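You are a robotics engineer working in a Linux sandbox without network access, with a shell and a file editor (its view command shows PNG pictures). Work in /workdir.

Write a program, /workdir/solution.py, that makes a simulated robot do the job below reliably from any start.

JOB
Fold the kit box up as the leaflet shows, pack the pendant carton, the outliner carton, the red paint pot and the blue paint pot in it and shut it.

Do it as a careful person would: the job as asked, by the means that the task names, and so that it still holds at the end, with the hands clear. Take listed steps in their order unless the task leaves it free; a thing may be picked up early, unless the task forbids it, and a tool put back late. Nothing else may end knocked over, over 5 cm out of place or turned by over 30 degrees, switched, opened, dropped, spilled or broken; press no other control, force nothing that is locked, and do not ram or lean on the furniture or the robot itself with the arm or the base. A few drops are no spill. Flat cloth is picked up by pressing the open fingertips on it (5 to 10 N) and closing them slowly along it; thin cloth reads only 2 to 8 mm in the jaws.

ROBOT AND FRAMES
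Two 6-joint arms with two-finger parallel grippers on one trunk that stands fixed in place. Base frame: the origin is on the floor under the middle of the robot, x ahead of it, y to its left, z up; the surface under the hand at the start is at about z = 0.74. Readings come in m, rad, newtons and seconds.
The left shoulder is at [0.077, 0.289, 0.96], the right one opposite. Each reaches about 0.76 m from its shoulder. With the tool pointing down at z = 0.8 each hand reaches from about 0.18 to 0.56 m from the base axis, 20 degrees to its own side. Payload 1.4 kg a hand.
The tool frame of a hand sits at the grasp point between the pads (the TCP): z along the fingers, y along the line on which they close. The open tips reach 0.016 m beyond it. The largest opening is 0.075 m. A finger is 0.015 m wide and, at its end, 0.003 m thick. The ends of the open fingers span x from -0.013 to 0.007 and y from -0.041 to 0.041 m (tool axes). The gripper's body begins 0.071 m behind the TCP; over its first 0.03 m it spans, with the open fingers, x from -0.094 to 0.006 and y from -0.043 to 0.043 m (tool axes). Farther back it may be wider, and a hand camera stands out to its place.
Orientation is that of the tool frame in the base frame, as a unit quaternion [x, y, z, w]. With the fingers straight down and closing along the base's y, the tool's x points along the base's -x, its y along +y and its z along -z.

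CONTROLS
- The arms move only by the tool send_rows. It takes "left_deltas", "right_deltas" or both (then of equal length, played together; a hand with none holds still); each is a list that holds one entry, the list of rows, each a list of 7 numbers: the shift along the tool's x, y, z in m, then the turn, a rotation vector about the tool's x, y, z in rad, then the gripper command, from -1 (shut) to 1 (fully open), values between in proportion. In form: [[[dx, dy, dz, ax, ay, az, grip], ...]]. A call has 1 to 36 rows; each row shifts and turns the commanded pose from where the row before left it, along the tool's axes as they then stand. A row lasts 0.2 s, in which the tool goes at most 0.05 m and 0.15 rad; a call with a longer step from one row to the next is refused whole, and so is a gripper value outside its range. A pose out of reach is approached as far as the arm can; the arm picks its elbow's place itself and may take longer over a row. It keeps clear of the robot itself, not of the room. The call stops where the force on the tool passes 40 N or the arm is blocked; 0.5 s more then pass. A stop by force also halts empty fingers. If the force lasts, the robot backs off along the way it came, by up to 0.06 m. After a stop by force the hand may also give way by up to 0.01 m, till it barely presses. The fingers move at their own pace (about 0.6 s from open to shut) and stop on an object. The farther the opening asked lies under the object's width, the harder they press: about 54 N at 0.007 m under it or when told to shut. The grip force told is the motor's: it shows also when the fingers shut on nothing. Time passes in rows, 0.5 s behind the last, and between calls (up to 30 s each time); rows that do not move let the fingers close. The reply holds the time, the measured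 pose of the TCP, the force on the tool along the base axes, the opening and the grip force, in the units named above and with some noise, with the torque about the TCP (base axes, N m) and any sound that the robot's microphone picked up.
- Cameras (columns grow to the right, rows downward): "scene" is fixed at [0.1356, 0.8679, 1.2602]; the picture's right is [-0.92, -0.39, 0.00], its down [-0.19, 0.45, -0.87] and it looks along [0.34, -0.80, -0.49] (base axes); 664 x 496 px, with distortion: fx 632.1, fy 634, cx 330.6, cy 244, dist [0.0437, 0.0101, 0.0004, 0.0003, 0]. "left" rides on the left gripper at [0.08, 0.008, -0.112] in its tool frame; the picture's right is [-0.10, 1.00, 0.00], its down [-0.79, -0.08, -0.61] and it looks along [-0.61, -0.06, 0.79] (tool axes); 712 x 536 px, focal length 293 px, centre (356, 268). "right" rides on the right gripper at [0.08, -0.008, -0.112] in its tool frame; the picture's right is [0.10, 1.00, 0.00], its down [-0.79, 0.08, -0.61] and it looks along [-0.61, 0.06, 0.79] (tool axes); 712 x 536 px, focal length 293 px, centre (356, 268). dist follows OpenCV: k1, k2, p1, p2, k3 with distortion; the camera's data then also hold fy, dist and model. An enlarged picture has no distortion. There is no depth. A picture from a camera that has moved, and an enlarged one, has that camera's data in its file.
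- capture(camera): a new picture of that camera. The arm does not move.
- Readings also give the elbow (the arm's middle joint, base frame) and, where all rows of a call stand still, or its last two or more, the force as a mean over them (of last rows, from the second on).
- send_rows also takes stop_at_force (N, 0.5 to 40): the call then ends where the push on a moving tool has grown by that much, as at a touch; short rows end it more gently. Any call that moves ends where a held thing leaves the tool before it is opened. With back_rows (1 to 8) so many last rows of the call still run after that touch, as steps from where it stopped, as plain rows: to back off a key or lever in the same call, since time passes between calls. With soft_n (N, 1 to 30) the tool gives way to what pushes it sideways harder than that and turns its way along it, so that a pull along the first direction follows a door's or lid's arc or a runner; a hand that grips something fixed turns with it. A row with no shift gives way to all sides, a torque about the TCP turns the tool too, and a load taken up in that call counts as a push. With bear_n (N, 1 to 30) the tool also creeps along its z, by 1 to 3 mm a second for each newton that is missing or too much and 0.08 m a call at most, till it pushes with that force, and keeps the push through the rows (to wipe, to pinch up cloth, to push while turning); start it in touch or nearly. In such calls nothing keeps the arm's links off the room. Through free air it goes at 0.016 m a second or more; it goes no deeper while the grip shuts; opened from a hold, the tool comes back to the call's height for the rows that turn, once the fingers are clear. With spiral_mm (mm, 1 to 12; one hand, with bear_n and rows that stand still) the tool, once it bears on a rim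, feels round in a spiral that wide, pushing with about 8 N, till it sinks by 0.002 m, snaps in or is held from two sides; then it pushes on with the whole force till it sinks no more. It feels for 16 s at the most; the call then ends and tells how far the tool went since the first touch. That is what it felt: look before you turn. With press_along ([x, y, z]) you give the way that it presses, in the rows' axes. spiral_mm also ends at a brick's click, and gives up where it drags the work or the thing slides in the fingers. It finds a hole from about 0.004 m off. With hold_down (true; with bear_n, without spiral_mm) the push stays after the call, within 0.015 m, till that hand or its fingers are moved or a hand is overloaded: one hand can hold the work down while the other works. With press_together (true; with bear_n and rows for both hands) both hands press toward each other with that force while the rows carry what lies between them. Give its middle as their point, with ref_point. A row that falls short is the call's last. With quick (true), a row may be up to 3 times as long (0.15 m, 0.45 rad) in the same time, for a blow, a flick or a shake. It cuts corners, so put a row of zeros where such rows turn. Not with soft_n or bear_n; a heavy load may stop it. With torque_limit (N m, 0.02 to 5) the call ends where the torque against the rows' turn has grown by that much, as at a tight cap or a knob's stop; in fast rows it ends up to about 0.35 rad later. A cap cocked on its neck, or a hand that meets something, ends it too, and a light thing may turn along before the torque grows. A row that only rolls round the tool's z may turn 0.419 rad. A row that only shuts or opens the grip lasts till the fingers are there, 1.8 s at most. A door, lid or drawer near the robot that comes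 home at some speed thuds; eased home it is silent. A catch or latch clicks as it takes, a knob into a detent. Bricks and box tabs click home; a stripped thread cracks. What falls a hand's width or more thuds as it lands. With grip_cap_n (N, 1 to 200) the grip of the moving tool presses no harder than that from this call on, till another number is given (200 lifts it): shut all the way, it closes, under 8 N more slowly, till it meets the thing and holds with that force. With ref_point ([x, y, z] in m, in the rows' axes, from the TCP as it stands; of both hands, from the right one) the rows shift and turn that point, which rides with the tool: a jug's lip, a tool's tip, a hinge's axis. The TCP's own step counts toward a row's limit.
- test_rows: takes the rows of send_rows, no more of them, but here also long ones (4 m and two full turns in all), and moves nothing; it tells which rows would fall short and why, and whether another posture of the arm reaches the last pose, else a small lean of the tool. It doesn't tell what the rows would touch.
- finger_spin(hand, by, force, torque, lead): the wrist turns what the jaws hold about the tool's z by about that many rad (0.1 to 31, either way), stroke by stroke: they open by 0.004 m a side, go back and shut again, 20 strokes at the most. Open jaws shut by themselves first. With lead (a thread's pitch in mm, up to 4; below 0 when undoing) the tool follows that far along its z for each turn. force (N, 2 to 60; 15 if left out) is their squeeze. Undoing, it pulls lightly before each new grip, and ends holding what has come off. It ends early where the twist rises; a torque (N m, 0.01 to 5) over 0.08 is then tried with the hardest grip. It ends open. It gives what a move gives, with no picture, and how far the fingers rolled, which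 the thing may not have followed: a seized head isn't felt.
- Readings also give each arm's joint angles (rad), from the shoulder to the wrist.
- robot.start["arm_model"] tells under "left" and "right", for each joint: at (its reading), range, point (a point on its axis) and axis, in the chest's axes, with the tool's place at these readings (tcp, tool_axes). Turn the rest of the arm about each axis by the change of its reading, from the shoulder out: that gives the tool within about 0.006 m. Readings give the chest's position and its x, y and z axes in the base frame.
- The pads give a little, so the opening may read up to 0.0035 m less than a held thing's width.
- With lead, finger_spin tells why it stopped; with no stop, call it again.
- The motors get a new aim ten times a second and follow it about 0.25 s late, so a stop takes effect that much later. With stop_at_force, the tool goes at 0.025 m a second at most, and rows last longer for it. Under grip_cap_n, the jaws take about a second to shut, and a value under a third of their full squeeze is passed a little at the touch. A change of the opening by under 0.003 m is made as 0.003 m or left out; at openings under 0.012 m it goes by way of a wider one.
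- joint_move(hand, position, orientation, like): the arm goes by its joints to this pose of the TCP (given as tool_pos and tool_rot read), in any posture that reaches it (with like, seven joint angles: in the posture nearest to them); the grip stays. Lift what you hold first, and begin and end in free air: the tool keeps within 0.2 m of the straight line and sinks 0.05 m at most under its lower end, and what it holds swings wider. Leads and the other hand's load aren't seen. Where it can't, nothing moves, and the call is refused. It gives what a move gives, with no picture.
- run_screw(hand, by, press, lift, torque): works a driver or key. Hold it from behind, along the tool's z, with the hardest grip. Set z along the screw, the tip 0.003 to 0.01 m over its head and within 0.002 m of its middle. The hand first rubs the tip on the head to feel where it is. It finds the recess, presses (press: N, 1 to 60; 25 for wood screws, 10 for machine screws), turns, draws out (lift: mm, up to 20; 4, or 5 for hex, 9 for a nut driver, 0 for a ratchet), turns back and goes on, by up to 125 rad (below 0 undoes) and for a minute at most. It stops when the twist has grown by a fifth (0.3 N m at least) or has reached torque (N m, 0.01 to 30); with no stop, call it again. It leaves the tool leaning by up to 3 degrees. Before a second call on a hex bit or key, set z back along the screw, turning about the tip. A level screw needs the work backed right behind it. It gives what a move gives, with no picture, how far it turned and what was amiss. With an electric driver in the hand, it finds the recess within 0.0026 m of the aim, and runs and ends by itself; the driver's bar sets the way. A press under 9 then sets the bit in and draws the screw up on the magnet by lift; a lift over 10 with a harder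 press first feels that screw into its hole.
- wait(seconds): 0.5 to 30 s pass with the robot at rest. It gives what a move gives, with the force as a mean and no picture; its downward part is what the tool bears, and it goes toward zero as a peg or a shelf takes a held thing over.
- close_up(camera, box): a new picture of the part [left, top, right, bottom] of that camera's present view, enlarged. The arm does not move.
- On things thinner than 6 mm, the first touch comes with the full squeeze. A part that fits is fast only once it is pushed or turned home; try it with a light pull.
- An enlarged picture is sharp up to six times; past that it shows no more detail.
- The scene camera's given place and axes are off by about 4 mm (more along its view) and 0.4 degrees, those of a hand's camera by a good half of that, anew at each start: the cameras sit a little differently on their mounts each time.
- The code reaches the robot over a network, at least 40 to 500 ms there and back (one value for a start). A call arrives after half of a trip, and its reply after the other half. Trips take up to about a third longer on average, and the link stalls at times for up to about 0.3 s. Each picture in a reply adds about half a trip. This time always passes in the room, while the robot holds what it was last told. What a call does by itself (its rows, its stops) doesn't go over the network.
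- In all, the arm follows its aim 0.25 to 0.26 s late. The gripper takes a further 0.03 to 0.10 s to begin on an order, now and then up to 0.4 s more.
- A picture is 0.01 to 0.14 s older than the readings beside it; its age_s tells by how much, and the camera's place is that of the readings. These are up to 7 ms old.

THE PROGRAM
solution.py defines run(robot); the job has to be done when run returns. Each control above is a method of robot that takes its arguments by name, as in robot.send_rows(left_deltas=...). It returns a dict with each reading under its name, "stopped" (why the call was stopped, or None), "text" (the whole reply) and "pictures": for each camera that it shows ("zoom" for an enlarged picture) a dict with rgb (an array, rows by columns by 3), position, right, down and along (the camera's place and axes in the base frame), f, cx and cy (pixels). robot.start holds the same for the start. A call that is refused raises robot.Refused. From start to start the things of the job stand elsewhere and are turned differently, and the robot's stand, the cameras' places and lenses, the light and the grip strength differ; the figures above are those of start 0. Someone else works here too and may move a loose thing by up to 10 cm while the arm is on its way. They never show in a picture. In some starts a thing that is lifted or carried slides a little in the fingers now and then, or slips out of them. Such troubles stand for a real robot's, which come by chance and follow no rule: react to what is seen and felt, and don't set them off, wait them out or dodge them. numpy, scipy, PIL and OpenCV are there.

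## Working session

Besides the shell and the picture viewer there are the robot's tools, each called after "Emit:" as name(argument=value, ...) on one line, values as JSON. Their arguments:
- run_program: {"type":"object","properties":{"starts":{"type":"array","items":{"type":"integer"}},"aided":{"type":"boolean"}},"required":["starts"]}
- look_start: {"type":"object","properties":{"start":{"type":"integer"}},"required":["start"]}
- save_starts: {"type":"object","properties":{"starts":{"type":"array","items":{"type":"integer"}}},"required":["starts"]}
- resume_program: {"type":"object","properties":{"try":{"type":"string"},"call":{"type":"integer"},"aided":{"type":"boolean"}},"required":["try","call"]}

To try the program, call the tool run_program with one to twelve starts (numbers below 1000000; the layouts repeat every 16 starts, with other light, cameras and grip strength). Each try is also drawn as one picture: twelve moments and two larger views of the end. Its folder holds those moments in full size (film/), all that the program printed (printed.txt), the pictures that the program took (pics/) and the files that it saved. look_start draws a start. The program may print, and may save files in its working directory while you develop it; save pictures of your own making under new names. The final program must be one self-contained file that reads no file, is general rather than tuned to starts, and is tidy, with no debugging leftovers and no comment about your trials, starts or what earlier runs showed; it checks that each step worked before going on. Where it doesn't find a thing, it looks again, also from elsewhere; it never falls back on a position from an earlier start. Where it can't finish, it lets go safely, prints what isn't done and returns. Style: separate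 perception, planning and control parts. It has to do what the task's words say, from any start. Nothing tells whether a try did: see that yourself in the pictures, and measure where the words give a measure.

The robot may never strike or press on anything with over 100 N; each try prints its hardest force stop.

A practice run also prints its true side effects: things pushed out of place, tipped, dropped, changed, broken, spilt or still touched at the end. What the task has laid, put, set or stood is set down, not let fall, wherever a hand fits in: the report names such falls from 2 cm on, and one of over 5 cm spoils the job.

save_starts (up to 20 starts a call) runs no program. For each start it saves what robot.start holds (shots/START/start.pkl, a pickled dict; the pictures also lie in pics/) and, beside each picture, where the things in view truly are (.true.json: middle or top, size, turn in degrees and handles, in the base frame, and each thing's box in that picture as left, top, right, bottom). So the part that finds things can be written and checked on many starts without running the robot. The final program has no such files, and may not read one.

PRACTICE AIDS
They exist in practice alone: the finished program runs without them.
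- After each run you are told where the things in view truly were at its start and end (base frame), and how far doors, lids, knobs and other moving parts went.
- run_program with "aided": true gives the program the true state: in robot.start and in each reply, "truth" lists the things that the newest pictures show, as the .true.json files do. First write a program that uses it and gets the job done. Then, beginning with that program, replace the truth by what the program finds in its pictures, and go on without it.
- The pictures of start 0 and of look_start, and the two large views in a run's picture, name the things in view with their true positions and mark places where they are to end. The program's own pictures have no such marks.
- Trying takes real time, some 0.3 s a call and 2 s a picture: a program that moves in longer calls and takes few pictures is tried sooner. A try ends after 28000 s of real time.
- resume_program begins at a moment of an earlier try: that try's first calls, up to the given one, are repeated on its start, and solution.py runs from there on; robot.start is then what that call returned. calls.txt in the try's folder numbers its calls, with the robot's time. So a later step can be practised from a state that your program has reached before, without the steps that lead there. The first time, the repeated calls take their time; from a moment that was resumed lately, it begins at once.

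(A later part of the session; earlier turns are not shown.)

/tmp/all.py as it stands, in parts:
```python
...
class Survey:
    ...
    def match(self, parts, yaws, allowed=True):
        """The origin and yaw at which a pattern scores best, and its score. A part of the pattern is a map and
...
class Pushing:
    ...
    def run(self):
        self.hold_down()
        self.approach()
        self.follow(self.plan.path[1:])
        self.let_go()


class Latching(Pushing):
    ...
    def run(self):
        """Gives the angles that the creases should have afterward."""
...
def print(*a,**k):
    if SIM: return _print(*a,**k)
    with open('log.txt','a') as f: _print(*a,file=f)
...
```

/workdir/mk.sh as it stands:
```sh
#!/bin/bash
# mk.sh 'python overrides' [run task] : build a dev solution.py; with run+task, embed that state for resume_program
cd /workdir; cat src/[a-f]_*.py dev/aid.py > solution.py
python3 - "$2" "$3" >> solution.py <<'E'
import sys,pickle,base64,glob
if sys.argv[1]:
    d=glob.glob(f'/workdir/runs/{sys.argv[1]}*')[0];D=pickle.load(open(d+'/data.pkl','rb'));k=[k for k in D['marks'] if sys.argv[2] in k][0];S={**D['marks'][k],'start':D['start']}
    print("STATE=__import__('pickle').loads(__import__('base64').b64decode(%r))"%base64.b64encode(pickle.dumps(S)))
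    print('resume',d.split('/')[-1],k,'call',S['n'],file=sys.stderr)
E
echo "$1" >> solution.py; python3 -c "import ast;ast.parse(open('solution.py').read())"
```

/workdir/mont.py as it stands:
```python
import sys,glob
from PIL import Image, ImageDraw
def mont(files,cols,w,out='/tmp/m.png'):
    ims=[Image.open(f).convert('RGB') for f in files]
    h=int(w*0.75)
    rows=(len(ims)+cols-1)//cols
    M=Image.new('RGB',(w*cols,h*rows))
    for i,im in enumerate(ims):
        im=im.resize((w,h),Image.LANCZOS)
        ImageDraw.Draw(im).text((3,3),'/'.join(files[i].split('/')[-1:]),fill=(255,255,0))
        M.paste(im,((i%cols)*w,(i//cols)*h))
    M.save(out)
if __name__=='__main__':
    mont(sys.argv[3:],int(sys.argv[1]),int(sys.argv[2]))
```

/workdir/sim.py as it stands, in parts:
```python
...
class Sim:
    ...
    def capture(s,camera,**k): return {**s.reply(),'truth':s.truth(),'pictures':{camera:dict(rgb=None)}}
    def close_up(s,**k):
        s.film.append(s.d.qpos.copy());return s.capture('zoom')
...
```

```bash
cd /workdir && cat t/fb2.py; python3 t/fb2.py 05 | grep wing | cut -c1-200
```

```text
import re,glob,sys
rows=[]
for f in sorted(glob.glob(f'/workdir/runs/{sys.argv[1]}*/log.txt')):
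    s=f.split('start')[1].split('/')[0];step='';box='';L=open(f).read().split('\n')
    for i,l in enumerate(L):
        if l.startswith('=='): step=l.split('(')[0].split()[-1]
        if l.startswith('  box'): box=re.search(r'\[(.*?)\] (-?\d+)',l).group(0)
        if l.startswith('  lever'): lev=l.split('lever')[1]
        m=re.search(r' r(-?[\d.]+) (b.*)',l)
        if m:
            nxt=next((x for x in L[i+1:] if re.match(r'\s+(withdraw\s+)?-?\d+/|  box',x)),'')
            a=re.search(r'^\s+(?:withdraw\s+)?-?\d+/\(?(-?\d+)',nxt) or re.search(r'(?:s[+-]|w[+-]|inner|flap)=-?\d+/\(?(-?\d+)\)? \|',nxt)
            rows.append((step,s,re.sub(r'\s+',' ',box),re.sub(r'\s+',' ',lev)[:-5],m[1],m[2],a and a[1]))
for r in sorted(rows,key=lambda r:(r[0],r[3].split(']')[1])): print(*r)
wing+ 10 [389 14] 24  left [ 45 215] -1 -4 36 -2.1 b64/13 63/9/21 48/0/18 17
wing+ 1 [376 -7] 11  left [ 45 215] -1 0 30 -3.5 b56/14 56/10/21 52/7/19 17
wing+ 2 [374 14] 13  left [ 38 215] -1 0 36 -3.6 b56/13 55/10/20 None
wing+ 2 [374 14] 13  left [ 39 215] -1 0 36 -2.8 b58/13 57/10/20 None
wing+ 12 [398 3] 22  left [ 45 230] -1 0 36 -2.8 b58/12 57/9/20 49/2/19 14
wing+ 13 [391 1] 22  left [ 45 215] -1 0 36 -3.3 b58/14 58/11/24 54/8/21 22
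wing+ 14 [394 4] 22  left [ 45 230] -1 0 36 -2.5 b63/10 62/15/21 46/0/17 5
wing+ 14 [394 4] 22  left [ 45 230] -1 0 36 -3.6 b58/14 58/11/21 43/0/17 15
wing+ 15 [397 1] 22  left [ 45 230] -1 0 36 -3.3 b56/16 55/12/19 38/0/16 14
wing+ 17 [398 0] 22  left [ 45 230] -1 0 36 -2.0 b63/12 62/10/22 44/0/20 17
wing+ 19 [397 4] 22  left [ 45 215] -1 0 36 -2.6 b58/13 58/10/20 41/0/17 16
wing+ 2 [397 2] 22  left [ 45 215] -1 0 36 -2.0 b61/13 60/10/21 46/0/20 17
wing+ 5 [397 4] 22  left [ 45 215] -1 0 36 -2.7 b63/12 62/9/21 44/0/17 16
wing+ 8 [391 -24] -172  right [ 45 245] -1 0 36 -2.7 b65/14 64/10/23 56/6/23 19
wing+ 11 [398 3] 22  left [ 45 215] -1 0 42 -2.1 b62/13 61/10/21 56/8/19 22
wing+ 7 [394 3] 23  left [ 45 215] -1 0 42 -2.1 b66/11 65/8/22 48/0/18 17
wing+ 0 [372 121] 25  left [ 45 215] -1 12 30 -1.7 b62/12 61/10/22 45/0/19 0
wing+ 0 [375 123] 25  left [ 45 215] -1 12 30 -2.6 b66/12 65/8/22 47/0/16 18
wing+ 10 [372 68] 13  left [ 45 215] -1 12 30 -1.9 b65/8 48/0/22 0
wing+ 10 [373 69] 12  left [ 45 215] -1 12 30 -2.5 b62/13 46/0/20 0
wing+ 1 [371 17] 12  left [ 45 215] -1 12 36 -2.1 b63/13 46/0/21 None
wing+ 1 [373 16] 12  left [ 45 215] -1 12 36 -2.0 b64/9 46/0/21 None
wing+ 11 [380 129] 25  left [ 45 215] -1 12 36 -2.1 b61/14 61/10/20 50/0/16 17
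wing+ 15 [372 20] 12  left [ 45 215] -1 12 36 -2.1 b62/11 47/0/20 0
wing+ 15 [375 18] 12  left [ 45 215] -1 12 36 -2.1 b62/7 60/11/21 47/0/18 15
wing+ 2 [374 14] 12  left [ 45 215] -1 12 36 -2.1 b62/13 46/0/21 0
wing+ 2 [374 15] 12  left [ 45 215] -1 12 36 -2.4 b63/13 56/0/22 0
wing+ 2 [373 -12] 13  left [ 45 215] -1 12 36 -2.6 b62/14 45/0/23 0
wing+ 2 [372 -12] 12  left [ 45 230] -1 12 36 -2.7 b64/13 47/0/23 0
wing+ 3 [374 16] 12  left [ 45 215] -1 12 36 -1.8 b63/12 62/9/20 44/0/20 0
wing+ 3 [376 15] 12  left [ 45 215] -1 12 36 -2.1 b63/12 60/0/21 0
wing+ 3 [373 -11] 12  left [ 45 230] -1 12 36 -2.1 b66/12 65/9/21 52/0/19 17
wing+ 4 [372 15] 12  left [ 45 230] -1 12 36 -2.1 b64/12 63/9/22 45/0/16 16
wing+ 6 [375 13] 12  left [ 45 215] -1 12 36 -2.0 b60/12 60/10/21 50/0/19 15
wing+ 9 [374 15] 12  left [ 45 215] -1 12 36 -2.0 b62/9 61/13/22 55/7/21 22
wing+ 2 [374 14] 13  left [ 45 215] -1 12 36 -2.1 b63/14 63/10/23 None
wing+ 2 [374 14] 13  left [ 46 212] -1 12 36 -2.1 b64/11 63/15/22 None
wing+ 2 [374 14] 13  left [ 44 212] -1 12 36 -2.5 b64/14 47/0/20 None
wing+ 2 [374 14] 13  left [ 41 213] -1 12 36 -2.3 b64/14 46/0/27 None
wing+ 2 [374 14] 13  left [ 39 213] -1 12 36 -2.2 b64/8 48/0/21 None
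wing+ 2 [374 14] 13  left [ 39 215] -1 12 36 -2.0 b64/13 46/0/26 None
wing+ 1 [374 15] 12  left [ 45 230] -1 4 30 -2.2 b62/12 46/0/20 None
wing+ 1 [370 -6] 12  left [ 45 245] -1 4 30 -1.9 b62/11 62/8/20 45/0/18 None
wing+ 2 [374 14] 13  left [ 38 213] -1 4 36 -4.4 b56/14 56/10/21 None
wing+ 2 [374 14] 13  left [ 40 214] -1 4 36 -2.9 b62/13 45/0/20 None
wing+ 1 [375 15] 11  left [ 45 230] -1 8 30 -2.0 b63/14 47/0/20 None
wing+ 1 [374 -6] 11  left [ 45 230] -1 8 30 -1.9 b62/12 61/10/22 43/0/22 None
wing+ 10 [374 39] 12  left [ 45 215] -1 8 30 -2.9 b60/10 46/0/22 0
wing+ 11 [376 127] 25  left [ 45 215] -1 8 30 -2.9 b63/14 46/0/20 0
wing+ 2 [373 -12] 12  left [ 45 230] -1 8 30 -2.5 b61/15 44/0/22 0
wing+ 2 [373 -12] 12  left [ 45 215] -1 8 30 -1.9 b62/14 58/0/21 0
wing+ 2 [374 -12] 11  left [ 45 230] -1 8 30 -2.0 b65/7 48/0/22 0
wing+ 2 [376 -11] 11  left [ 45 230] -1 8 30 -2.2 b64/14 48/0/21 0
wing+ 3 [377 15] 11  left [ 45 215] -1 8 30 -2.2 b64/9 47/0/21 0
wing+ 1 [372 -6] 12  left [ 45 215] -1 8 36 -2.0 b63/10 47/0/21 None
wing+ 8 [367 -17] -169  right [ 45 230] 1 0 36 -3.3 b64/13 63/8/24 47/5/22 20
wing- 19 [388 25] -22  left [-45 230] -1 -12 30 -2.7 b63/14 46/0/24 1
wing- 19 [385 27] -9  left [-45 245] -1 -12 36 -3.7 b61/13 45/0/25 0
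wing- 19 [386 26] -22  left [-45 215] -1 -4 30 -2.0 b64/9 47/0/25 0
wing- 19 [381 29] -20  left [-45 245] -1 -4 30 -2.7 b62/13 46/0/26 1
wing- 13 [383 27] -9  left [-45 245] -1 -4 36 -5.3 b58/13 57/10/28 50/7/25 19
wing- 19 [386 27] -9  left [-45 230] -1 -4 36 -3.0 b60/14 44/0/24 0
wing- 19 [384 27] -21  left [-45 230] -1 -8 30 -2.7 b63/13 48/0/24 1
wing- 19 [383 28] -21  left [-45 215] -1 -8 30 -2.9 b62/14 46/0/25 1
wing- 7 [388 21] -9  left [-45 245] -1 -8 30 -2.1 b66/12 66/7/28 60/7/27 23
wing- 13 [386 26] -9  left [-45 230] -1 -8 36 -2.8 b64/11 47/0/25 1
wing- 19 [389 27] -9  left [-45 245] -1 -8 36 -2.7 b62/11 46/0/25 0
wing- 2 [384 24] -8  left [-45 230] -1 -8 36 -3.0 b65/13 64/8/27 57/7/25 22
wing- 9 [373 14] -11  left [-45 215] -1 0 36 -2.8 b67/12 66/15/25 59/8/24 26
wing- 10 [371 38] 1  left [-45 215] 1 -12 36 -2.3 b63/11 62/8/25 53/6/23 19
wing- 8 [368 -14] 167  right [-45 215] 1 -12 36 -2.5 b65/9 49/0/21 0
wing- 8 [370 -13] 168  right [-45 215] 1 -12 36 -2.5 b63/13 49/0/21 0
wing- 8 [370 -13] 168  right [-45 215] 1 -12 36 -2.4 b64/10 62/13/21 51/0/16 16
wing- 4 [371 14] 0  left [-45 215] 1 -4 36 -1.8 b61/14 60/11/27 51/6/25 18
wing- 0 [370 21] -12  left [-45 230] 1 0 30 -2.0 b64/14 63/10/29 57/7/27 20
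wing- 1 [369 15] -12  left [-45 230] 1 0 30 -1.8 b66/10 66/14/25 59/8/25 25
wing- 11 [374 16] 1  left [-45 245] 1 0 36 -2.3 b64/13 63/9/29 57/10/25 24
wing- 3 [370 15] -12  left [-45 245] 1 0 36 -2.8 b64/13 63/9/27 53/7/24 19
wing- 6 [371 18] -11  left [-45 230] 1 0 36 -3.6 b59/15 58/11/27 44/0/22 18
wing- 14 [386 26] -9  left [-45 245] 1 0 36 -2.0 b61/14 60/11/27 55/7/27 19
wing- 8 [391 1] 158  right [-45 230] 1 0 36 -1.9 b63/12 63/9/21 48/0/19 13
wing- 12 [385 29] -8  left [-45 230] 1 8 30 -2.1 b64/14 64/9/26 48/6/23 19
wing- 15 [389 25] -8  left [-45 230] 1 8 30 -1.8 b65/13 64/8/28 56/7/26 20
wing- 17 [389 23] -8  left [-45 230] 1 8 30 -2.1 b65/9 64/13/24 58/7/26 19
wing- 11 [386 26] 3  left [-45 215] 1 8 36 -1.8 b66/13 65/10/28 60/8/27 24
wing- 5 [387 26] -9  left [-45 230] 1 8 36 -2.8 b58/8 57/11/25 50/7/25 12
```

```bash
cd /workdir && python3 - <<'E'
import subprocess,re,collections
out=subprocess.run('python3 t/fb2.py 05',shell=True,capture_output=True,text=True).stdout
S=collections.defaultdict(list)
for l in out.splitlines():
    if 'wing' in l: continue
    m=re.match(r'(\S+) (\d+) (?:\[.*?\] -?\d+)? *(left|right) \[(.*?)\] (-?1) (-?\d+) (\d+) (\S+) (b\d+)/.* (\S+)$',l)
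    if not m: print('?',l);continue
    S[(m[1],m[3],m[5],int(m[6]))].append(f"{m[2]}:{m[9]}>{m[10]}")
for k in sorted(S): print(*k,' '.join(S[k]))
E
sed -n 1,22p runs/057_start10/log.txt | cut -c1-200
```

```text
flap left -1 -12 0:b64>19 1:b65>24 11:b62>22 3:b62>18 4:b63>18 6:b61>18 9:b62>23 11:b62>23 12:b63>21 13:b62>22 14:b63>18 15:b62>20 17:b63>21 2:b62>22 5:b62>18 7:b62>21
flap right 1 12 8:b60>17 8:b63>18
inner left -1 -12 8:b51>13 8:b52>11
inner right 1 12 10:b52>14 0:b53>12 1:b54>11 15:b52>12 2:b54>11 3:b53>13 4:b50>14 6:b53>10 11:b53>11 13:b50>14 14:b52>12 15:b53>11 19:b51>14 2:b52>12 5:b52>13 7:b52>12 11:b53>12 9:b53>11 12:b55>11 17:b52>13
side+ left -1 -8 10:b64>16
side+ left -1 0 11:b64>19 2:b68>19 11:b67>19 7:b66>14 10:b64>15
side+ left -1 8 15:b64>2 6:b65>13
side+ left -1 12 2:b66>18 4:b66>13 9:b64>18
side+ right -1 -12 8:b66>19 8:b66>14
side+ right 1 -4 3:b68>14
side+ right 1 0 0:b68>13 13:b65>18 19:b67>18 15:b67>14 17:b63>12 14:b67>14
side+ right 1 4 1:b66>18 5:b67>14
side+ right 1 8 14:b66>11
side+ right 1 12 12:b66>11
side- left -1 -12 12:b66>12
side- left -1 -8 8:b66>13
side- left -1 -4 8:b66>13
side- left -1 0 0:b66>1 0:b62>12
side- left -1 12 14:b64>None
side- left 1 -8 4:b65>12 2:b66>19
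side- left 1 0 11:b68>21 14:b65>19 10:b68>20 6:b68>15
side- left 1 4 3:b66>3 3:b66>14
side- left 1 8 7:b66>15 19:b65>19 5:b65>11 11:b66>20 2:b66>19
side- left 1 12 1:b67>16 17:b67>16
side- right -1 -12 15:b66>15 13:b61>15 15:b68>15 9:b67>20
table [ 495 -245] 44 pen[500  15] out[374  -9] red[557 270] blu[251  18]
== lifting the side+ (call 32, t 76, real 46)
  lever left [56  0] -1 -8 42 1.30
STOP 51 stopped (left hand): the force on the tool passed its limit at 40 N (the readings are from
    -0/-0 i14: 75/0/19 -0.0 -0.1 -0.3 0.0 0.2 1.1 r-2.1 b64/13 64/11/22 57/7/23
    16/16 i16: 75/0/4 b55/0 42/0/3 29/0/5 16/0/5
  box [319 196] 78 [-2  3] s+=15/16 | 100 - - 97 96 97 97 93 97 98[1] 98 98 99 100
  lever left [ 55 -50] -1 0 42 1.28
    15/16 i16: 74/0/5 b54/0 42/0/5 28/0/6 15/0/11
  box [319 197] 78 [-2  4] s+=15/16 | 99[2] 100 98 98
  lever left [ 55 -25] -1 0 42 1.22
    15/16 i16: 74/0/4 b54/0 42/0/7 29/0/7 16/0/12
  box [318 197] 78 [-4  3] s+=15/16 | 98[1] 99 99 95
  lever left [ 55 -50] -1 -10 42 1.18
    15/16 i16: 74/0/4 b56/0 43/0/3 30/0/6 17/0/19
  box [318 212] 81 [-4  3] s+=11/12 | 99[1] 99 99 99
  lever left [ 55 -50] -1 -10 42 1.22
    11/12 i15: 75/0/3 b57/0 44/0/3 32/0/6 18/0/15
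  box [318 214] 81 [-5  3] s+=11/12 | 99[2] 100 99 98
  lever left [55 25] -1 0 42 1.25
    11/12 i15: 75/0/5 b57/0 44/0/3 31/0/6 18/0/11
  box [318 214] 81 [-5  3] s+=11/12 | 98[1] 99 98 99
```

```bash
cd /workdir && sed -n '/== lifting the wing+/,/== lifting the wing-/p' runs/057_start7/log.txt | cut -c1-200; ls runs/057_start7/pics | awk -F_ '$1>900' | grep png | head -30 | tr '\n' ' '; sed -n 44,60p runs/057_start10/calls.txt | cut -c1-250
```

```text
== lifting the wing+ (call 579, t 1469, real 824)
  slide left 1.00 [-77   0  32] by [  25 -134]
  box [394   3] 23 [3 1] top=79/85 inner=101/94 | 91[2] 93 97
  lever left [ 45 215] -1 0 42 1.25
    -0/0 i20: 75/0/20 -0.1 0.3 0.2 0.4 0.4 1.2 r-2.1 b66/11 65/8/22 48/0/18
    18/17 i24: 75/0/21 b66/10 60/8/21 50/5/20 42/8/21
    35/35 i30: 75/0/19 b56/3 44/0/23 31/0/22 17/0/27
  box [389  -2] 24 [1 3] top=79/85 w+=81/80 | 97[1] 93 96 92 99 89
== folding the wing+ (call 647, t 1646, real 914)
  lever left [ 38 215] -1 0 36 1.20
STOP 659 stopped in row 3 (left hand): the held thing left the tool; the commanded pose is now the 
    81/80 i34: 52/0/18 40/0/21 34/10/23 28/3/22 22/0/23 14/0/20 12/5/27
  box [389  -3] 24 [1 1] top=79/85 w+=98/97 | 95[0] 99 99
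== lifting the wing- (call 669, t 1701, real 946)
1032_left.png 1034_right.png 1037_left.png 1039_left.png 1041_left.png 1043_left.png 1045_left.png 1048_right.png 1050_right.png 1052_right.png 1054_right.png 1056_left.png 1058_right.png 1061_right.png 1065_left.png 1097_left.png 1099_right.png 1101_left.png 1104_left.png 1106_left.png 1108_left.png 1110_left.png 1113_right.png 1115_right.png 1117_right.png 1119_right.png 1121_left.png 1123_right.png 1125_right.png 1129_left.png 44 93.0 s send_rows
45 94.0 s send_rows
46 95.0 s send_rows
47 96.1 s send_rows
48 107.7 s send_rows
49 108.9 s send_rows
50 111.1 s send_rows
51 113.2 s wait
52 115.7 s send_rows
53 118.9 s send_rows
54 119.0 s capture
55 120.5 s send_rows
56 121.7 s send_rows
57 122.8 s send_rows
58 123.8 s send_rows
59 124.8 s send_rows
60 126.5 s send_rows
```

```bash
cd /workdir && sed -n 22,60p runs/057_start10/log.txt | cut -c1-200 | grep -v lever | head -12; grep -h STOP runs/05[57]*/log.txt | cut -c1-120 | sed 's/STOP [0-9]*//' | sort | uniq -c; ls runs/057_start7/pics | sort -n | awk -F_ '$1>920 && $1<1035' | grep png | tr '\n' ' '
```

```text
  box [318 214] 81 [-5  3] s+=11/12 | 98[1] 99 98 99
    11/12 i15: 75/0/4 b57/0 44/0/3 31/0/6 17/0/21
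  box [319 231] 83 [-4  3] s+=12/12 | 99[1] 99 98 99
    11/12 i15: 75/0/3 b57/0 44/0/3 30/0/11 17/0/21
  box [325 244] 84 [-4  2] s+=11/12 | 99[2] 98 98 100
TROUBLE lifting the side+ did not work
end call 227 t 486
      1  stopped (left hand): the force on the tool passed its limit at 40 N (the readings are from
      3  stopped in row 2 (left hand): the force on the tool passed its limit at 40 N (the readings
      1  stopped in row 3 (left hand): the force on the tool passed its limit at 40 N (the readings
     15  stopped in row 3 (left hand): the held thing left the tool; the commanded pose is now the 
      1  stopped in row 3 (right hand): the force on the tool passed its limit at 40 N (the reading
      5  stopped in row 3 (right hand): the held thing left the tool; the commanded pose is now the
      1  stopped in row 4 (left hand): the arm was blocked (hand on something outside); the command
      1  stopped in row 4 (left hand): the force on the tool passed its limit at 40 N (the readings
      1  stopped in row 4 (right hand): the force on the tool passed its limit at 40 N (the reading
922_right.png 931_right.png 933_right.png 941_right.png 951_right.png 953_right.png 962_right.png 970_right.png 972_right.png 979_right.png 989_right.png 991_right.png 995_left.png 1032_left.png 1034_right.png 
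```

```bash
cd /workdir && python3 mont.py 2 700 runs/057_start7/pics/991_right.png runs/057_start7/pics/995_left.png runs/057_start7/pics/1032_left.png runs/057_start7/pics/1034_right.png; sed -n 992,1033p runs/057_start7/calls.txt | tr '\n' ';'; ls runs/057_start7/film
```

```text
992 2463.8 s send_rows;993 2464.0 s capture;994 2466.7 s send_rows;995 2467.9 s send_rows;996 2470.2 s send_rows;997 2470.3 s capture;998 2472.0 s send_rows;999 2474.3 s send_rows;1000 2476.0 s send_rows;1001 2477.9 s send_rows;1002 2479.4 s send_rows;1003 2480.7 s send_rows;1004 2482.6 s send_rows;1005 2484.3 s send_rows;1006 2486.0 s send_rows;1007 2487.5 s send_rows;1008 2488.6 s send_rows;1009 2489.7 s send_rows;1010 2491.0 s send_rows;1011 2492.2 s send_rows;1012 2493.5 s send_rows;1013 2494.6 s send_rows;1014 2495.9 s send_rows;1015 2497.0 s send_rows;1016 2498.1 s send_rows;1017 2499.2 s send_rows;1018 2500.5 s send_rows;1019 2501.5 s send_rows;1020 2503.2 s send_rows;1021 2504.9 s send_rows;1022 2507.0 s send_rows;1023 2508.3 s send_rows;1024 2527.0 s wait;1025 2528.9 s send_rows;1026 2531.4 s send_rows;1027 2536.1 s send_rows;1028 2536.3 s capture;1029 2538.7 s send_rows;1030 2538.8 s capture;1031 2543.9 s send_rows;1032 2544.1 s capture;1033 2549.7 s send_rows;00_0s.png
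01_57s.png
02_119s.png
03_258s.png
04_409s.png
05_659s.png
06_903s.png
07_1132s.png
08_1394s.png
09_1916s.png
10_2362s.png
11_2895s.png
```

View /tmp/m.png

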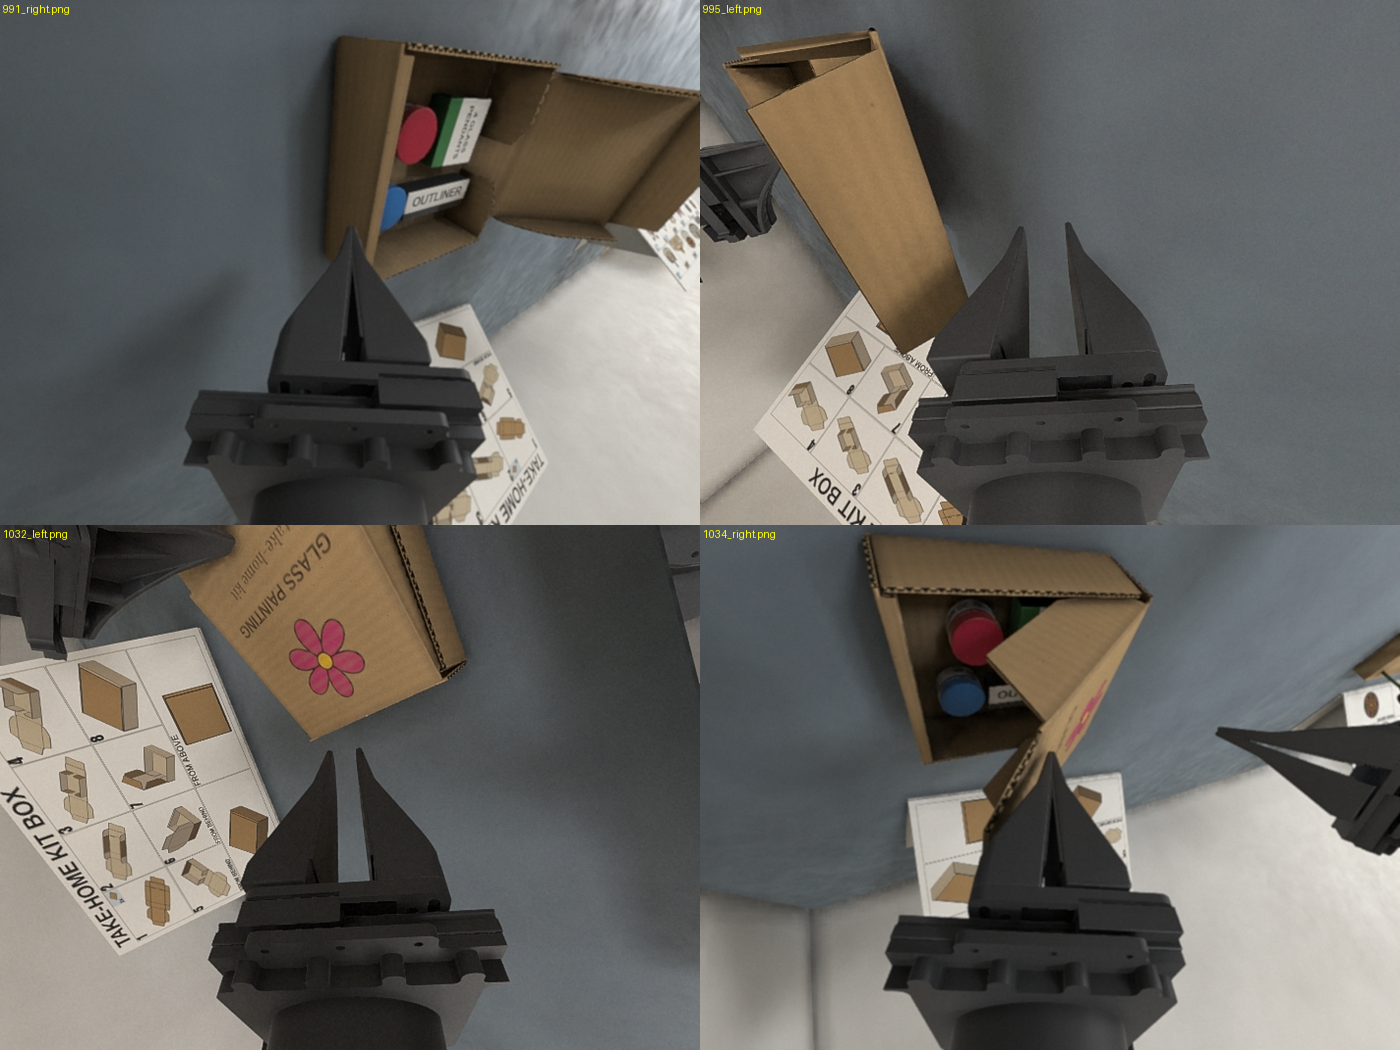

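```bash
cd /workdir && ./mk.sh 'VERB={"shutting"};WATCH=["back","lid","flap","wing+","wing-","side+","side-","back ear+","back ear-"]
def _once(job,step):
    step.do(job.arrange(step));raise Trouble("once")
Job.carry_out=_once' 057_start7 "shutting the lid"
```

```text
resume 057_start7 shutting the lid call 922
```

Emit:
resume_program(try="057_start7", call=922, aided=true)

```text
start 7: the program ran to its end; ended at 2417 s after 75 calls; force stops 0; side effects: none; picture: runs/058_start7/film.png
truly, at the start (base frame, m): kit box middle [0.458, 0.154, 0.741], turned 0.0 degrees; pendant carton middle [0.467, -0.142, 0.75], turned -23.0 degrees; kit box inside top [0.458, 0.156, 0.743], turned 0.0 degrees; outliner carton middle [0.403, -0.282, 0.75], turned -3.0 degrees; red paint pot middle [0.269, 0.054, 0.752], turned 173.0 degrees; blue paint pot middle [0.321, -0.14, 0.752], turned -171.0 degrees; kit box left side middle [0.355, 0.154, 0.741], turned to -0.0 degrees (shut 90.0, open 0.0); kit box left front ear middle [0.355, 0.047, 0.741], turned to -0.0 degrees (shut 90.0, open 0.0); kit box left back ear middle [0.355, 0.262, 0.741], turned to 0.0 degrees (shut 90.0, open 0.0); kit box front wall middle [0.458, 0.046, 0.741], turned to -0.0 degrees (shut 90.0, open 0.0); kit box wall top middle [0.458, 0.016, 0.741], turned to -0.0 degrees (shut 90.0, open 0.0); kit box inner wall middle [0.458, -0.013, 0.741], turned to -0.0 degrees (shut 90.0, open 0.0); kit box back wall middle [0.458, 0.262, 0.741], turned to -0.0 degrees (shut 90.0, open 0.0); kit box left lid wing middle [0.366, 0.369, 0.741], turned to 0.0 degrees (shut 90.0, open 0.0); kit box right side middle [0.561, 0.154, 0.741], turned to -0.0 degrees (shut 90.0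, open 0.0); kit box right front ear middle [0.561, 0.047, 0.741], turned to -0.0 degrees (shut 90.0, open 0.0)
truly, at the end (base frame, m): kit box middle [0.373, 0.013, 0.741], turned -1.0 degrees; kit box left back ear middle [0.328, 0.093, 0.768], turned to 89.5 degrees (shut 90.0, open 0.0); kit box back wall middle [0.375, 0.096, 0.768], turned to 87.8 degrees (shut 90.0, open 0.0); kit box wall top middle [0.372, -0.065, 0.795], turned to 83.9 degrees (shut 90.0, open 0.0); kit box left front ear middle [0.324, -0.064, 0.768], turned to 89.6 degrees (shut 90.0, open 0.0); kit box front wall middle [0.371, -0.069, 0.768], turned to 89.5 degrees (shut 90.0, open 0.0); kit box inner wall middle [0.372, -0.061, 0.769], turned to 95.3 degrees (shut 90.0, open 0.0); kit box lid flap middle [0.372, -0.057, 0.766], turned to 85.1 degrees (shut 90.0, open 0.0); kit box lid middle [0.374, 0.02, 0.791], turned to 94.7 degrees (shut 90.0, open 0.0); kit box left lid wing middle [0.302, 0.02, 0.771], turned to 91.6 degrees (shut 90.0, open 0.0); kit box left side middle [0.297, 0.015, 0.768], turned to 89.7 degrees (shut 90.0, open 0.0); kit box right side middle [0.45, 0.011, 0.768], turned to 89.7 degrees (shut 90.0, open 0.0)
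truly, parts that move: kit box left side turns from 90 (shut) to 0 (open) degrees: -0 at the start, -0 to 137.8 on the way, 89.7 at the end; kit box left front ear turns from 90 (shut) to 0 (open) degrees: -0 at the start, -6.6 to 147.5 on the way, 89.6 at the end; kit box left back ear turns from 90 (shut) to 0 (open) degrees: 0 at the start, -6.5 to 149.9 on the way, 89.5 at the end; kit box front wall turns from 90 (shut) to 0 (open) degrees: -0 at the start, -0.2 to 92.3 on the way, 89.5 at the end; kit box wall top turns from 90 (shut) to 0 (open) degrees: -0 at the start, -0.1 to 86.8 on the way, 83.9 at the end; kit box inner wall turns from 90 (shut) to 0 (open) degrees: -0 at the start, -0.1 to 124.9 on the way, 95.3 at the end; kit box back wall turns from 90 (shut) to 0 (open) degrees: -0 at the start, -1.3 to 90.5 on the way, 87.8 at the end; kit box left lid wing turns from 90 (shut) to 0 (open) degrees: 0 at the start, 0 to 153.8 on the way, 91.6 at the end
```

```bash
cd /workdir && cat runs/058_start7/log.txt | cut -c1-200
```

```text
== shutting the lid (call 922, t 0, real 0)
  push left 1.00 (-1 0,38) (-1 0,32)
    [ 20 258  65] e [ 0  1 -3] F [0 0 1] sl [0 1] [-1 -2] lid=-0 flap=61 w+=97 s+=89 s-=89
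    [ 20 230 112] e [-2 -4  1] F [0 1 1] sl [0 1] [-1 -2] lid=0 flap=61 w+=97 w-=92 s+=89
    [ 20 164 163] e [ 0 -1  1] F [0 0 0] sl [0 1] [-1 -2] lid=4 flap=61 w+=97 s+=89 s-=89
    [ 20 121 154] e [ 1 -1  3] F [0 0 0] sl [0 1] [-1 -3] lid=6 flap=60 w+=97 w-=92 s-=89
    [ 20  87 132] e [ 1 -1  0] F [0 0 0] sl [-1  1] [-1 -3] back=84 lid=7 flap=60 w+=97 w-=92
    [ 20  69 111] e [-1 -3  2] F [ 0 -1 -1] sl [-1  0] [-1 -4] back=90 lid=12 w+=97 be+=90 be-=90
    [ 20  56 107] e [ 0  1 -1] F [ 0 -1 -2] sl [0 0] [ 0 -5] back=90 lid=22 w+=97 be+=90 be-=90
    [ 20  45 100] e [ 0  0 -2] F [ 0  0 -1] sl [0 0] [ 0 -5] back=90 lid=36 w+=97 be+=90 be-=90
    [20 38 94] e [ 0  0 -1] F [ 0  0 -2] sl [0 0] [ 0 -5] back=90 lid=45 w+=97 be+=90 be-=90
    [20 33 87] e [0 0 0] F [ 0  1 -2] sl [0 0] [ 0 -5] back=90 lid=52 w+=97 be+=90 be-=90
    [20 29 81] e [ 0  1 -1] F [ 0  1 -2] sl [-1  0] [ 0 -5] back=90 lid=60 flap=60 be+=90 be-=90
    [   0 -135   60] e [ 4  0 -3] F [-1  0  0] sl [-1  0] [ 0 -5] back=90 lid=60 flap=60 w+=97 be+=90 be-=90
    [   0 -135  115] e [ 1 -1 -2] F [0 0 0] sl [-1  0] [ 0 -5] back=90 lid=61 flap=60 w+=97 w-=92 s+=89 be+=90 be-=90
    [  0 -90 121] e [0 2 0] F [ 0 -1  1] sl [-1  0] [ 0 -5] back=90 lid=61 flap=60 w+=97 s+=89 be+=90 be-=90
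    [  0 -81 106] e [ 1 -1  0] F [0 0 0] sl [-1  0] [ 0 -5] back=90 lid=63 flap=67 w+=97 be+=90 be-=90
    [  0 -69  95] e [ 0 -1 -1] F [0 1 0] sl [-1  0] [ 0 -5] back=87 lid=68 flap=93 w+=97 be+=90 be-=90
    [20 30 82] e [ 0  1 -5] F [-1  0  0] sl [-1  0] [ 0 -5] back=87 lid=68 flap=93 w+=97 be+=90 be-=90
    [  0 -59  93] e [ 0 -1  1] F [0 3 0] sl [-1  1] [ 0 -4] back=85 lid=70 flap=112 w+=97 be+=89 be-=89
    [20 29 79] e [ 0 -1  0] F [-1 -1 -1] sl [-1  0] [ 0 -4] back=85 lid=70 flap=111 w+=97 be+=89 be-=89
    [  0 -62  85] e [4 2 3] F [ 0  3 -1] sl [-1 -1] [ 0 -4] back=85 lid=70 flap=111 w+=97 be+=89 be-=89
    [20 27 75] e [ 0 -1  3] F [ 0 -1 -2] sl [-1  0] [ 0 -4] back=86 lid=70 flap=111 w+=97 be+=89 be-=89
    [  0 -66  75] e [4 4 5] F [ 0  3 -2] sl [-1 -1] [ 0 -4] back=85 lid=72 flap=111 w+=97 be+=89 be-=89
    [20 26 71] e [ 0 -2  4] F [ 0 -1 -1] sl [-1  0] [ 0 -4] back=86 lid=73 flap=111 w+=97 be+=89
    [  0 -68  68] e [3 4 4] F [ 0  2 -1] sl [-1 -2] [ 0 -4] back=86 lid=75 flap=108 be+=89 be-=89
    [20 25 68] e [ 0 -2  4] F [ 0 -1 -2] sl [-1  0] [ 0 -4] back=86 lid=76 flap=107 be+=89 be-=89
    [  0 -70  60] e [1 3 4] F [ 0  2 -2] sl [-1 -2] [-1 -4] back=86 lid=78 flap=103 be+=89 be-=89
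    [20 24 62] e [ 0 -1  5] F [ 0  0 -3] sl [-1  0] [-1 -4] back=87 lid=81 flap=102 be+=89 be-=89
    [   0 -100   95] e [-1 -1 -2] F [ 0  0 -1] sl [-1 -2] [ 0 -3] back=87 lid=82 flap=93 w+=96 be+=89 be-=89
    [  0 -60 105] e [1 3 1] F [ 0 -1  0] sl [-1 -2] [ 0 -3] back=87 lid=82 flap=93 w+=96 s+=89 be+=89 be-=89
    [  0 -55  66] e [-2 -8 -4] F [ 0  1 -2] sl [-1 -2] [ 0 -3] back=88 lid=91 flap=89 be+=89 be-=90
    [  0 -55  55] e [-2 -7 -5] F [ 0  1 -6] sl [-1 -2] [-1 -3] back=88 lid=95 flap=85 be+=90 be-=90
    [  0 -60 110] e [ 4 -1  1] F [0 1 0] sl [-1 -2] [-1 -3] back=88 lid=95 flap=85 w+=96 s+=90 be+=90 be-=90
TROUBLE once
end call 997 t 2417
```

```bash
cd /workdir && cat > dev/peek.py <<'E'
def run(robot):
    import cv2
    for cam in ('scene','left','right'):
        r=robot.capture(camera=cam)
        with open('log.txt','a') as f:
            print(cam,r.get('time_s'),{t['name'][8:]:t['now'] for t in r.get('truth',[]) if 'now' in t and t['name'][8:] in('lid','lid flap','back wall','left lid wing','right lid wing','left side','right side')},[(t['centre'],t['yaw']) for t in r['truth'] if t['name']=='kit box'],file=f)
    r=robot.close_up(camera='scene',box=[230,150,450,315])
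    with open('log.txt','a') as f: print({k:robot.start[k] for k in robot.start if 'tool_pos' in k or 'contact' in k},file=f)
E
cp dev/peek.py solution.py
```

```text
(no output)
```

Emit:
resume_program(try="057_start7", call=1011, aided=true)

```text
start 7: the program ran to its end; ended at 2493 s after 4 calls; force stops 0; side effects: kit box lid is still touched; picture: runs/059_start7/film.png
truly, at the start (base frame, m): kit box middle [0.458, 0.154, 0.741], turned 0.0 degrees; pendant carton middle [0.467, -0.142, 0.75], turned -23.0 degrees; kit box inside top [0.458, 0.156, 0.743], turned 0.0 degrees; outliner carton middle [0.403, -0.282, 0.75], turned -3.0 degrees; red paint pot middle [0.269, 0.054, 0.752], turned 173.0 degrees; blue paint pot middle [0.321, -0.14, 0.752], turned -171.0 degrees; kit box left side middle [0.355, 0.154, 0.741], turned to -0.0 degrees (shut 90.0, open 0.0); kit box left front ear middle [0.355, 0.047, 0.741], turned to -0.0 degrees (shut 90.0, open 0.0); kit box left back ear middle [0.355, 0.262, 0.741], turned to 0.0 degrees (shut 90.0, open 0.0); kit box front wall middle [0.458, 0.046, 0.741], turned to -0.0 degrees (shut 90.0, open 0.0); kit box wall top middle [0.458, 0.016, 0.741], turned to -0.0 degrees (shut 90.0, open 0.0); kit box inner wall middle [0.458, -0.013, 0.741], turned to -0.0 degrees (shut 90.0, open 0.0); kit box back wall middle [0.458, 0.262, 0.741], turned to -0.0 degrees (shut 90.0, open 0.0); kit box left lid wing middle [0.366, 0.369, 0.741], turned to 0.0 degrees (shut 90.0, open 0.0); kit box right side middle [0.561, 0.154, 0.741], turned to -0.0 degrees (shut 90.0, open 0.0); kit box right front ear middle [0.561, 0.047, 0.741], turned to -0.0 degrees (shut 90.0, open 0.0)
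truly, at the end (base frame, m): kit box middle [0.361, -0.081, 0.741], turned -8.0 degrees; pendant carton middle [0.338, -0.06, 0.753], turned -7.0 degrees; kit box inside top [0.361, -0.079, 0.743], turned -8.0 degrees; outliner carton middle [0.406, -0.076, 0.753], turned 80.0 degrees; red paint pot middle [0.33, -0.106, 0.755], turned -177.0 degrees; blue paint pot middle [0.384, -0.136, 0.755], turned -62.0 degrees; kit box back wall middle [0.374, 0.014, 0.764], turned to 57.4 degrees (shut 90.0, open 0.0); kit box lid middle [0.371, -0.009, 0.853], turned to 62.0 degrees (shut 90.0, open 0.0); kit box right lid wing middle [0.437, -0.038, 0.846], turned to 96.1 degrees (shut 90.0, open 0.0); kit box right back ear middle [0.419, -0.011, 0.768], turned to 91.4 degrees (shut 90.0, open 0.0); kit box left back ear middle [0.324, 0.003, 0.769], turned to 91.5 degrees (shut 90.0, open 0.0); kit box left lid wing middle [0.296, -0.018, 0.846], turned to 88.2 degrees (shut 90.0, open 0.0); kit box lid flap middle [0.364, -0.056, 0.939], turned to -1.9 degrees (shut 90.0, open 0.0); kit box wall top middle [0.349, -0.158, 0.795], turned to 81.2 degrees (shut 90.0, open 0.0); kit box right side middle [0.437, -0.091, 0.768], turned to 89.5 degrees (shut 90.0, open 0.0); kit box left side middle [0.284, -0.07, 0.768], turned to 88.8 degrees (shut 90.0, open 0.0)
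truly, parts that move: kit box left side turns from 90 (shut) to 0 (open) degrees: -0 at the start, -0 to 89.5 on the way, 88.8 at the end; kit box left front ear turns from 90 (shut) to 0 (open) degrees: -0 at the start, -0 to -0 on the way, -0 at the end; kit box left back ear turns from 90 (shut) to 0 (open) degrees: 0 at the start, 0 to 126.4 on the way, 91.5 at the end; kit box front wall turns from 90 (shut) to 0 (open) degrees: -0 at the start, -0 to 90.5 on the way, 89.5 at the end; kit box wall top turns from 90 (shut) to 0 (open) degrees: -0 at the start, -0 to 84.1 on the way, 81.2 at the end; kit box inner wall turns from 90 (shut) to 0 (open) degrees: -0 at the start, -0 to 97.9 on the way, 97.9 at the end; kit box back wall turns from 90 (shut) to 0 (open) degrees: -0 at the start, -0 to 90.5 on the way, 57.4 at the end; kit box left lid wing turns from 90 (shut) to 0 (open) degrees: 0 at the start, 0 to 92 on the way, 88.2 at the end
```

```bash
cd /workdir; sed -n 922,968p runs/057_start7/calls.txt | tr '\n' ';'; echo; sed -n 923,935p runs/058_start7/calls.txt | tr '\n' ';'; grep -A3 "== shutting" runs/05[57]*/log.txt | grep box | cut -c1-170
```

```text
922 2318.9 s capture;923 2323.8 s send_rows;924 2324.0 s capture;925 2326.4 s send_rows;926 2327.5 s send_rows;927 2330.3 s send_rows;928 2330.5 s capture;929 2332.2 s send_rows;930 2334.5 s send_rows;931 2337.3 s send_rows;932 2339.3 s send_rows;933 2341.7 s send_rows;934 2343.4 s send_rows;935 2344.6 s send_rows;936 2345.9 s send_rows;937 2347.2 s send_rows;938 2348.5 s send_rows;939 2349.6 s send_rows;940 2351.3 s send_rows;941 2353.0 s send_rows;942 2354.7 s send_rows;943 2356.2 s send_rows;944 2357.7 s send_rows;945 2358.8 s send_rows;946 2360.1 s send_rows;947 2361.2 s send_rows;948 2362.2 s send_rows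;949 2363.3 s send_rows;950 2364.6 s send_rows;951 2365.7 s send_rows;952 2366.8 s send_rows;953 2367.9 s send_rows;954 2369.0 s send_rows;955 2370.1 s send_rows;956 2371.8 s send_rows;957 2373.6 s send_rows;958 2375.6 s send_rows;959 2376.9 s send_rows;960 2395.6 s wait;961 2397.2 s send_rows;962 2399.7 s send_rows;963 2403.7 s send_rows;964 2403.9 s capture;965 2406.5 s send_rows;966 2406.7 s capture;967 2410.6 s send_rows;968 2416.3 s send_rows;
923 2324.2 s send_rows;924 2324.4 s capture;925 2326.9 s send_rows;926 2328.0 s send_rows;927 2329.1 s send_rows;928 2332.1 s send_rows;929 2332.3 s capture;930 2333.9 s send_rows;931 2334.1 s close_up;932 2336.5 s send_rows;933 2336.7 s close_up;934 2339.5 s send_rows;935 2339.7 s close_up;runs/057_start11/log.txt-  box [376  18] -1 [ 1 -1] back=89/(30) lid=90/95 be-=82/90 | 99[2] 93[0] 96[2] 94 92
runs/057_start12/log.txt-  box [372  17] 0 [1 0] back=88/88 lid=90/95 | 96[1] 91[1] 83[1] 98[1] 94[1] 94[1] 96 97
runs/057_start13/log.txt-  box [376  15] -2 [ 2 -4] top=78/89 inner=101/90 back=89/88 lid=90/95 w-=90/97 | 97[2] 91[0] 96[0] 97 97
runs/057_start14/log.txt-  box [367  16] -2 [1 0] back=88/88 lid=91/94 be-=96/90 | 95[1] 96[0] 96[1] 98[1] 89[1] 89[0] 98 92
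runs/057_start15/log.txt-  box [377  17] -1 [ 4 -4] top=78/85 inner=101/94 back=89/88 lid=90/95 be-=95/90 w-=90/96 | 95[1] 93[1] 95[0] 95 96
runs/057_start17/log.txt-  box [371  19] -1 [4 1] top=78/86 inner=101/93 back=90/88 lid=88/95 be-=98/90 | 95[1] 98[1] 78[1] 99[2] 91[1] 95[1] 94 96
runs/057_start2/log.txt-  box [372  17] -1 [8 2] top=78/85 inner=101/94 back=89/88 lid=89/95 w-=90/95 | 94[2] 95[1] 82[1] 99[1] 92[1] 91[1] 93 99
runs/057_start5/log.txt-  box [373  19] -1 [4 1] back=90/88 lid=89/94 | 96[1] 96[1] 83[1] 99[1] 86[2] 96[1] 94 99
runs/057_start7/log.txt-  box [372  11] -3 [0 1] top=79/84 inner=101/95 back=55/(51) lid=53/57 flap=88/-2 w+=87/96 | 93[1] 95[1] 81[0] 98[1] 96[1] 86[2] 91 55 91 55 43 83
runs/057_start8/log.txt-  box [372 -12] -180 [ 0 -2] top=78/86 inner=101/93 back=89/88 lid=90/95 be-=84/90 | 99[1] 99[2] 95[1] 91[1] 98 98
```

Emit:
resume_program(try="057_start7", call=943, aided=true)

```text
start 7: the program ran to its end; ended at 2357 s after 4 calls; force stops 0; side effects: kit box lid is still touched; kit box flap is still touched; picture: runs/060_start7/film.png
truly, at the start (base frame, m): kit box middle [0.458, 0.154, 0.741], turned 0.0 degrees; pendant carton middle [0.467, -0.142, 0.75], turned -23.0 degrees; kit box inside top [0.458, 0.156, 0.743], turned 0.0 degrees; outliner carton middle [0.403, -0.282, 0.75], turned -3.0 degrees; red paint pot middle [0.269, 0.054, 0.752], turned 173.0 degrees; blue paint pot middle [0.321, -0.14, 0.752], turned -171.0 degrees; kit box left side middle [0.355, 0.154, 0.741], turned to -0.0 degrees (shut 90.0, open 0.0); kit box left front ear middle [0.355, 0.047, 0.741], turned to -0.0 degrees (shut 90.0, open 0.0); kit box left back ear middle [0.355, 0.262, 0.741], turned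 to 0.0 degrees (shut 90.0, open 0.0); kit box front wall middle [0.458, 0.046, 0.741], turned to -0.0 degrees (shut 90.0, open 0.0); kit box wall top middle [0.458, 0.016, 0.741], turned to -0.0 degrees (shut 90.0, open 0.0); kit box inner wall middle [0.458, -0.013, 0.741], turned to -0.0 degrees (shut 90.0, open 0.0); kit box back wall middle [0.458, 0.262, 0.741], turned to -0.0 degrees (shut 90.0, open 0.0); kit box left lid wing middle [0.366, 0.369, 0.741], turned to 0.0 degrees (shut 90.0, open 0.0); kit box right side middle [0.561, 0.154, 0.741], turned to -0.0 degrees (shut 90.0, open 0.0); kit box right front ear middle [0.561, 0.047, 0.741], turned to -0.0 degrees (shut 90.0, open 0.0)
truly, at the end (base frame, m): kit box middle [0.374, 0.01, 0.741], turned -2.0 degrees; pendant carton middle [0.351, 0.043, 0.753], turned -2.0 degrees; red paint pot middle [0.347, -0.014, 0.755], turned -173.0 degrees; blue paint pot middle [0.403, -0.028, 0.755], turned -52.0 degrees; kit box lid flap middle [0.372, -0.063, 0.845], turned to 65.7 degrees (shut 90.0, open 0.0); kit box back wall middle [0.376, 0.092, 0.768], turned to 90.0 degrees (shut 90.0, open 0.0); kit box wall top middle [0.372, -0.068, 0.795], turned to 84.1 degrees (shut 90.0, open 0.0); kit box lid middle [0.374, 0.022, 0.827], turned to 64.8 degrees (shut 90.0, open 0.0); kit box left back ear middle [0.328, 0.09, 0.769], turned to 89.6 degrees (shut 90.0, open 0.0); kit box inner wall middle [0.372, -0.064, 0.769], turned to 95.1 degrees (shut 90.0, open 0.0); kit box front wall middle [0.372, -0.072, 0.768], turned to 89.5 degrees (shut 90.0, open 0.0); kit box left front ear middle [0.324, -0.067, 0.769], turned to 89.6 degrees (shut 90.0, open 0.0); kit box right side middle [0.451, 0.008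, 0.768], turned to 89.3 degrees (shut 90.0, open 0.0); kit box left lid wing middle [0.303, 0.013, 0.81], turned to 92.0 degrees (shut 90.0, open 0.0); kit box left side middle [0.297, 0.012, 0.768], turned to 88.9 degrees (shut 90.0, open 0.0); leaflet middle [0.745, 0.061, 0.873], turned -105.0 degrees
truly, parts that move: kit box left side turns from 90 (shut) to 0 (open) degrees: -0 at the start, -0 to 88.9 on the way, 88.9 at the end; kit box left front ear turns from 90 (shut) to 0 (open) degrees: -0 at the start, -0 to 89.6 on the way, 89.6 at the end; kit box left back ear turns from 90 (shut) to 0 (open) degrees: 0 at the start, 0 to 90.1 on the way, 89.6 at the end; kit box front wall turns from 90 (shut) to 0 (open) degrees: -0 at the start, -0 to 89.5 on the way, 89.5 at the end; kit box wall top turns from 90 (shut) to 0 (open) degrees: -0 at the start, -0 to 84.1 on the way, 84.1 at the end; kit box inner wall turns from 90 (shut) to 0 (open) degrees: -0 at the start, -0 to 95.1 on the way, 95.1 at the end; kit box back wall turns from 90 (shut) to 0 (open) degrees: -0 at the start, -0 to 90.5 on the way, 90 at the end; kit box left lid wing turns from 90 (shut) to 0 (open) degrees: 0 at the start, 0 to 92 on the way, 92 at the end
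```

```bash
cd /workdir && cat runs/060*/log.txt; ls runs/060*/pics | tail -8
```

```text
scene None {'lid flap': 65.7, 'back wall': 90.0, 'lid': 64.7, 'right lid wing': 96.7} [([0.374, 0.01, 0.741], -2.0)]
left None {'lid flap': 65.7, 'back wall': 90.0, 'lid': 64.7, 'right lid wing': 96.7, 'right side': 89.3} [([0.374, 0.01, 0.741], -2.0)]
right None {'lid flap': 65.7, 'back wall': 90.0, 'lid': 64.7, 'right side': 89.3, 'left lid wing': 92.0, 'left side': 88.9} [([0.374, 0.01, 0.741], -2.0)]
{'left_tool_pos': [0.3972, 0.0883, 0.8121], 'left_contact_force': [-0.9, 1.3, 4.3], 'right_tool_pos': [0.3707, -0.0648, 0.8626], 'right_contact_force': [-0.5, -1.0, 2.8]}
1014_scene.json
1014_scene.png
1015_left.json
1015_left.png
1016_right.json
1016_right.png
1017_zoom.json
1017_zoom.png
```

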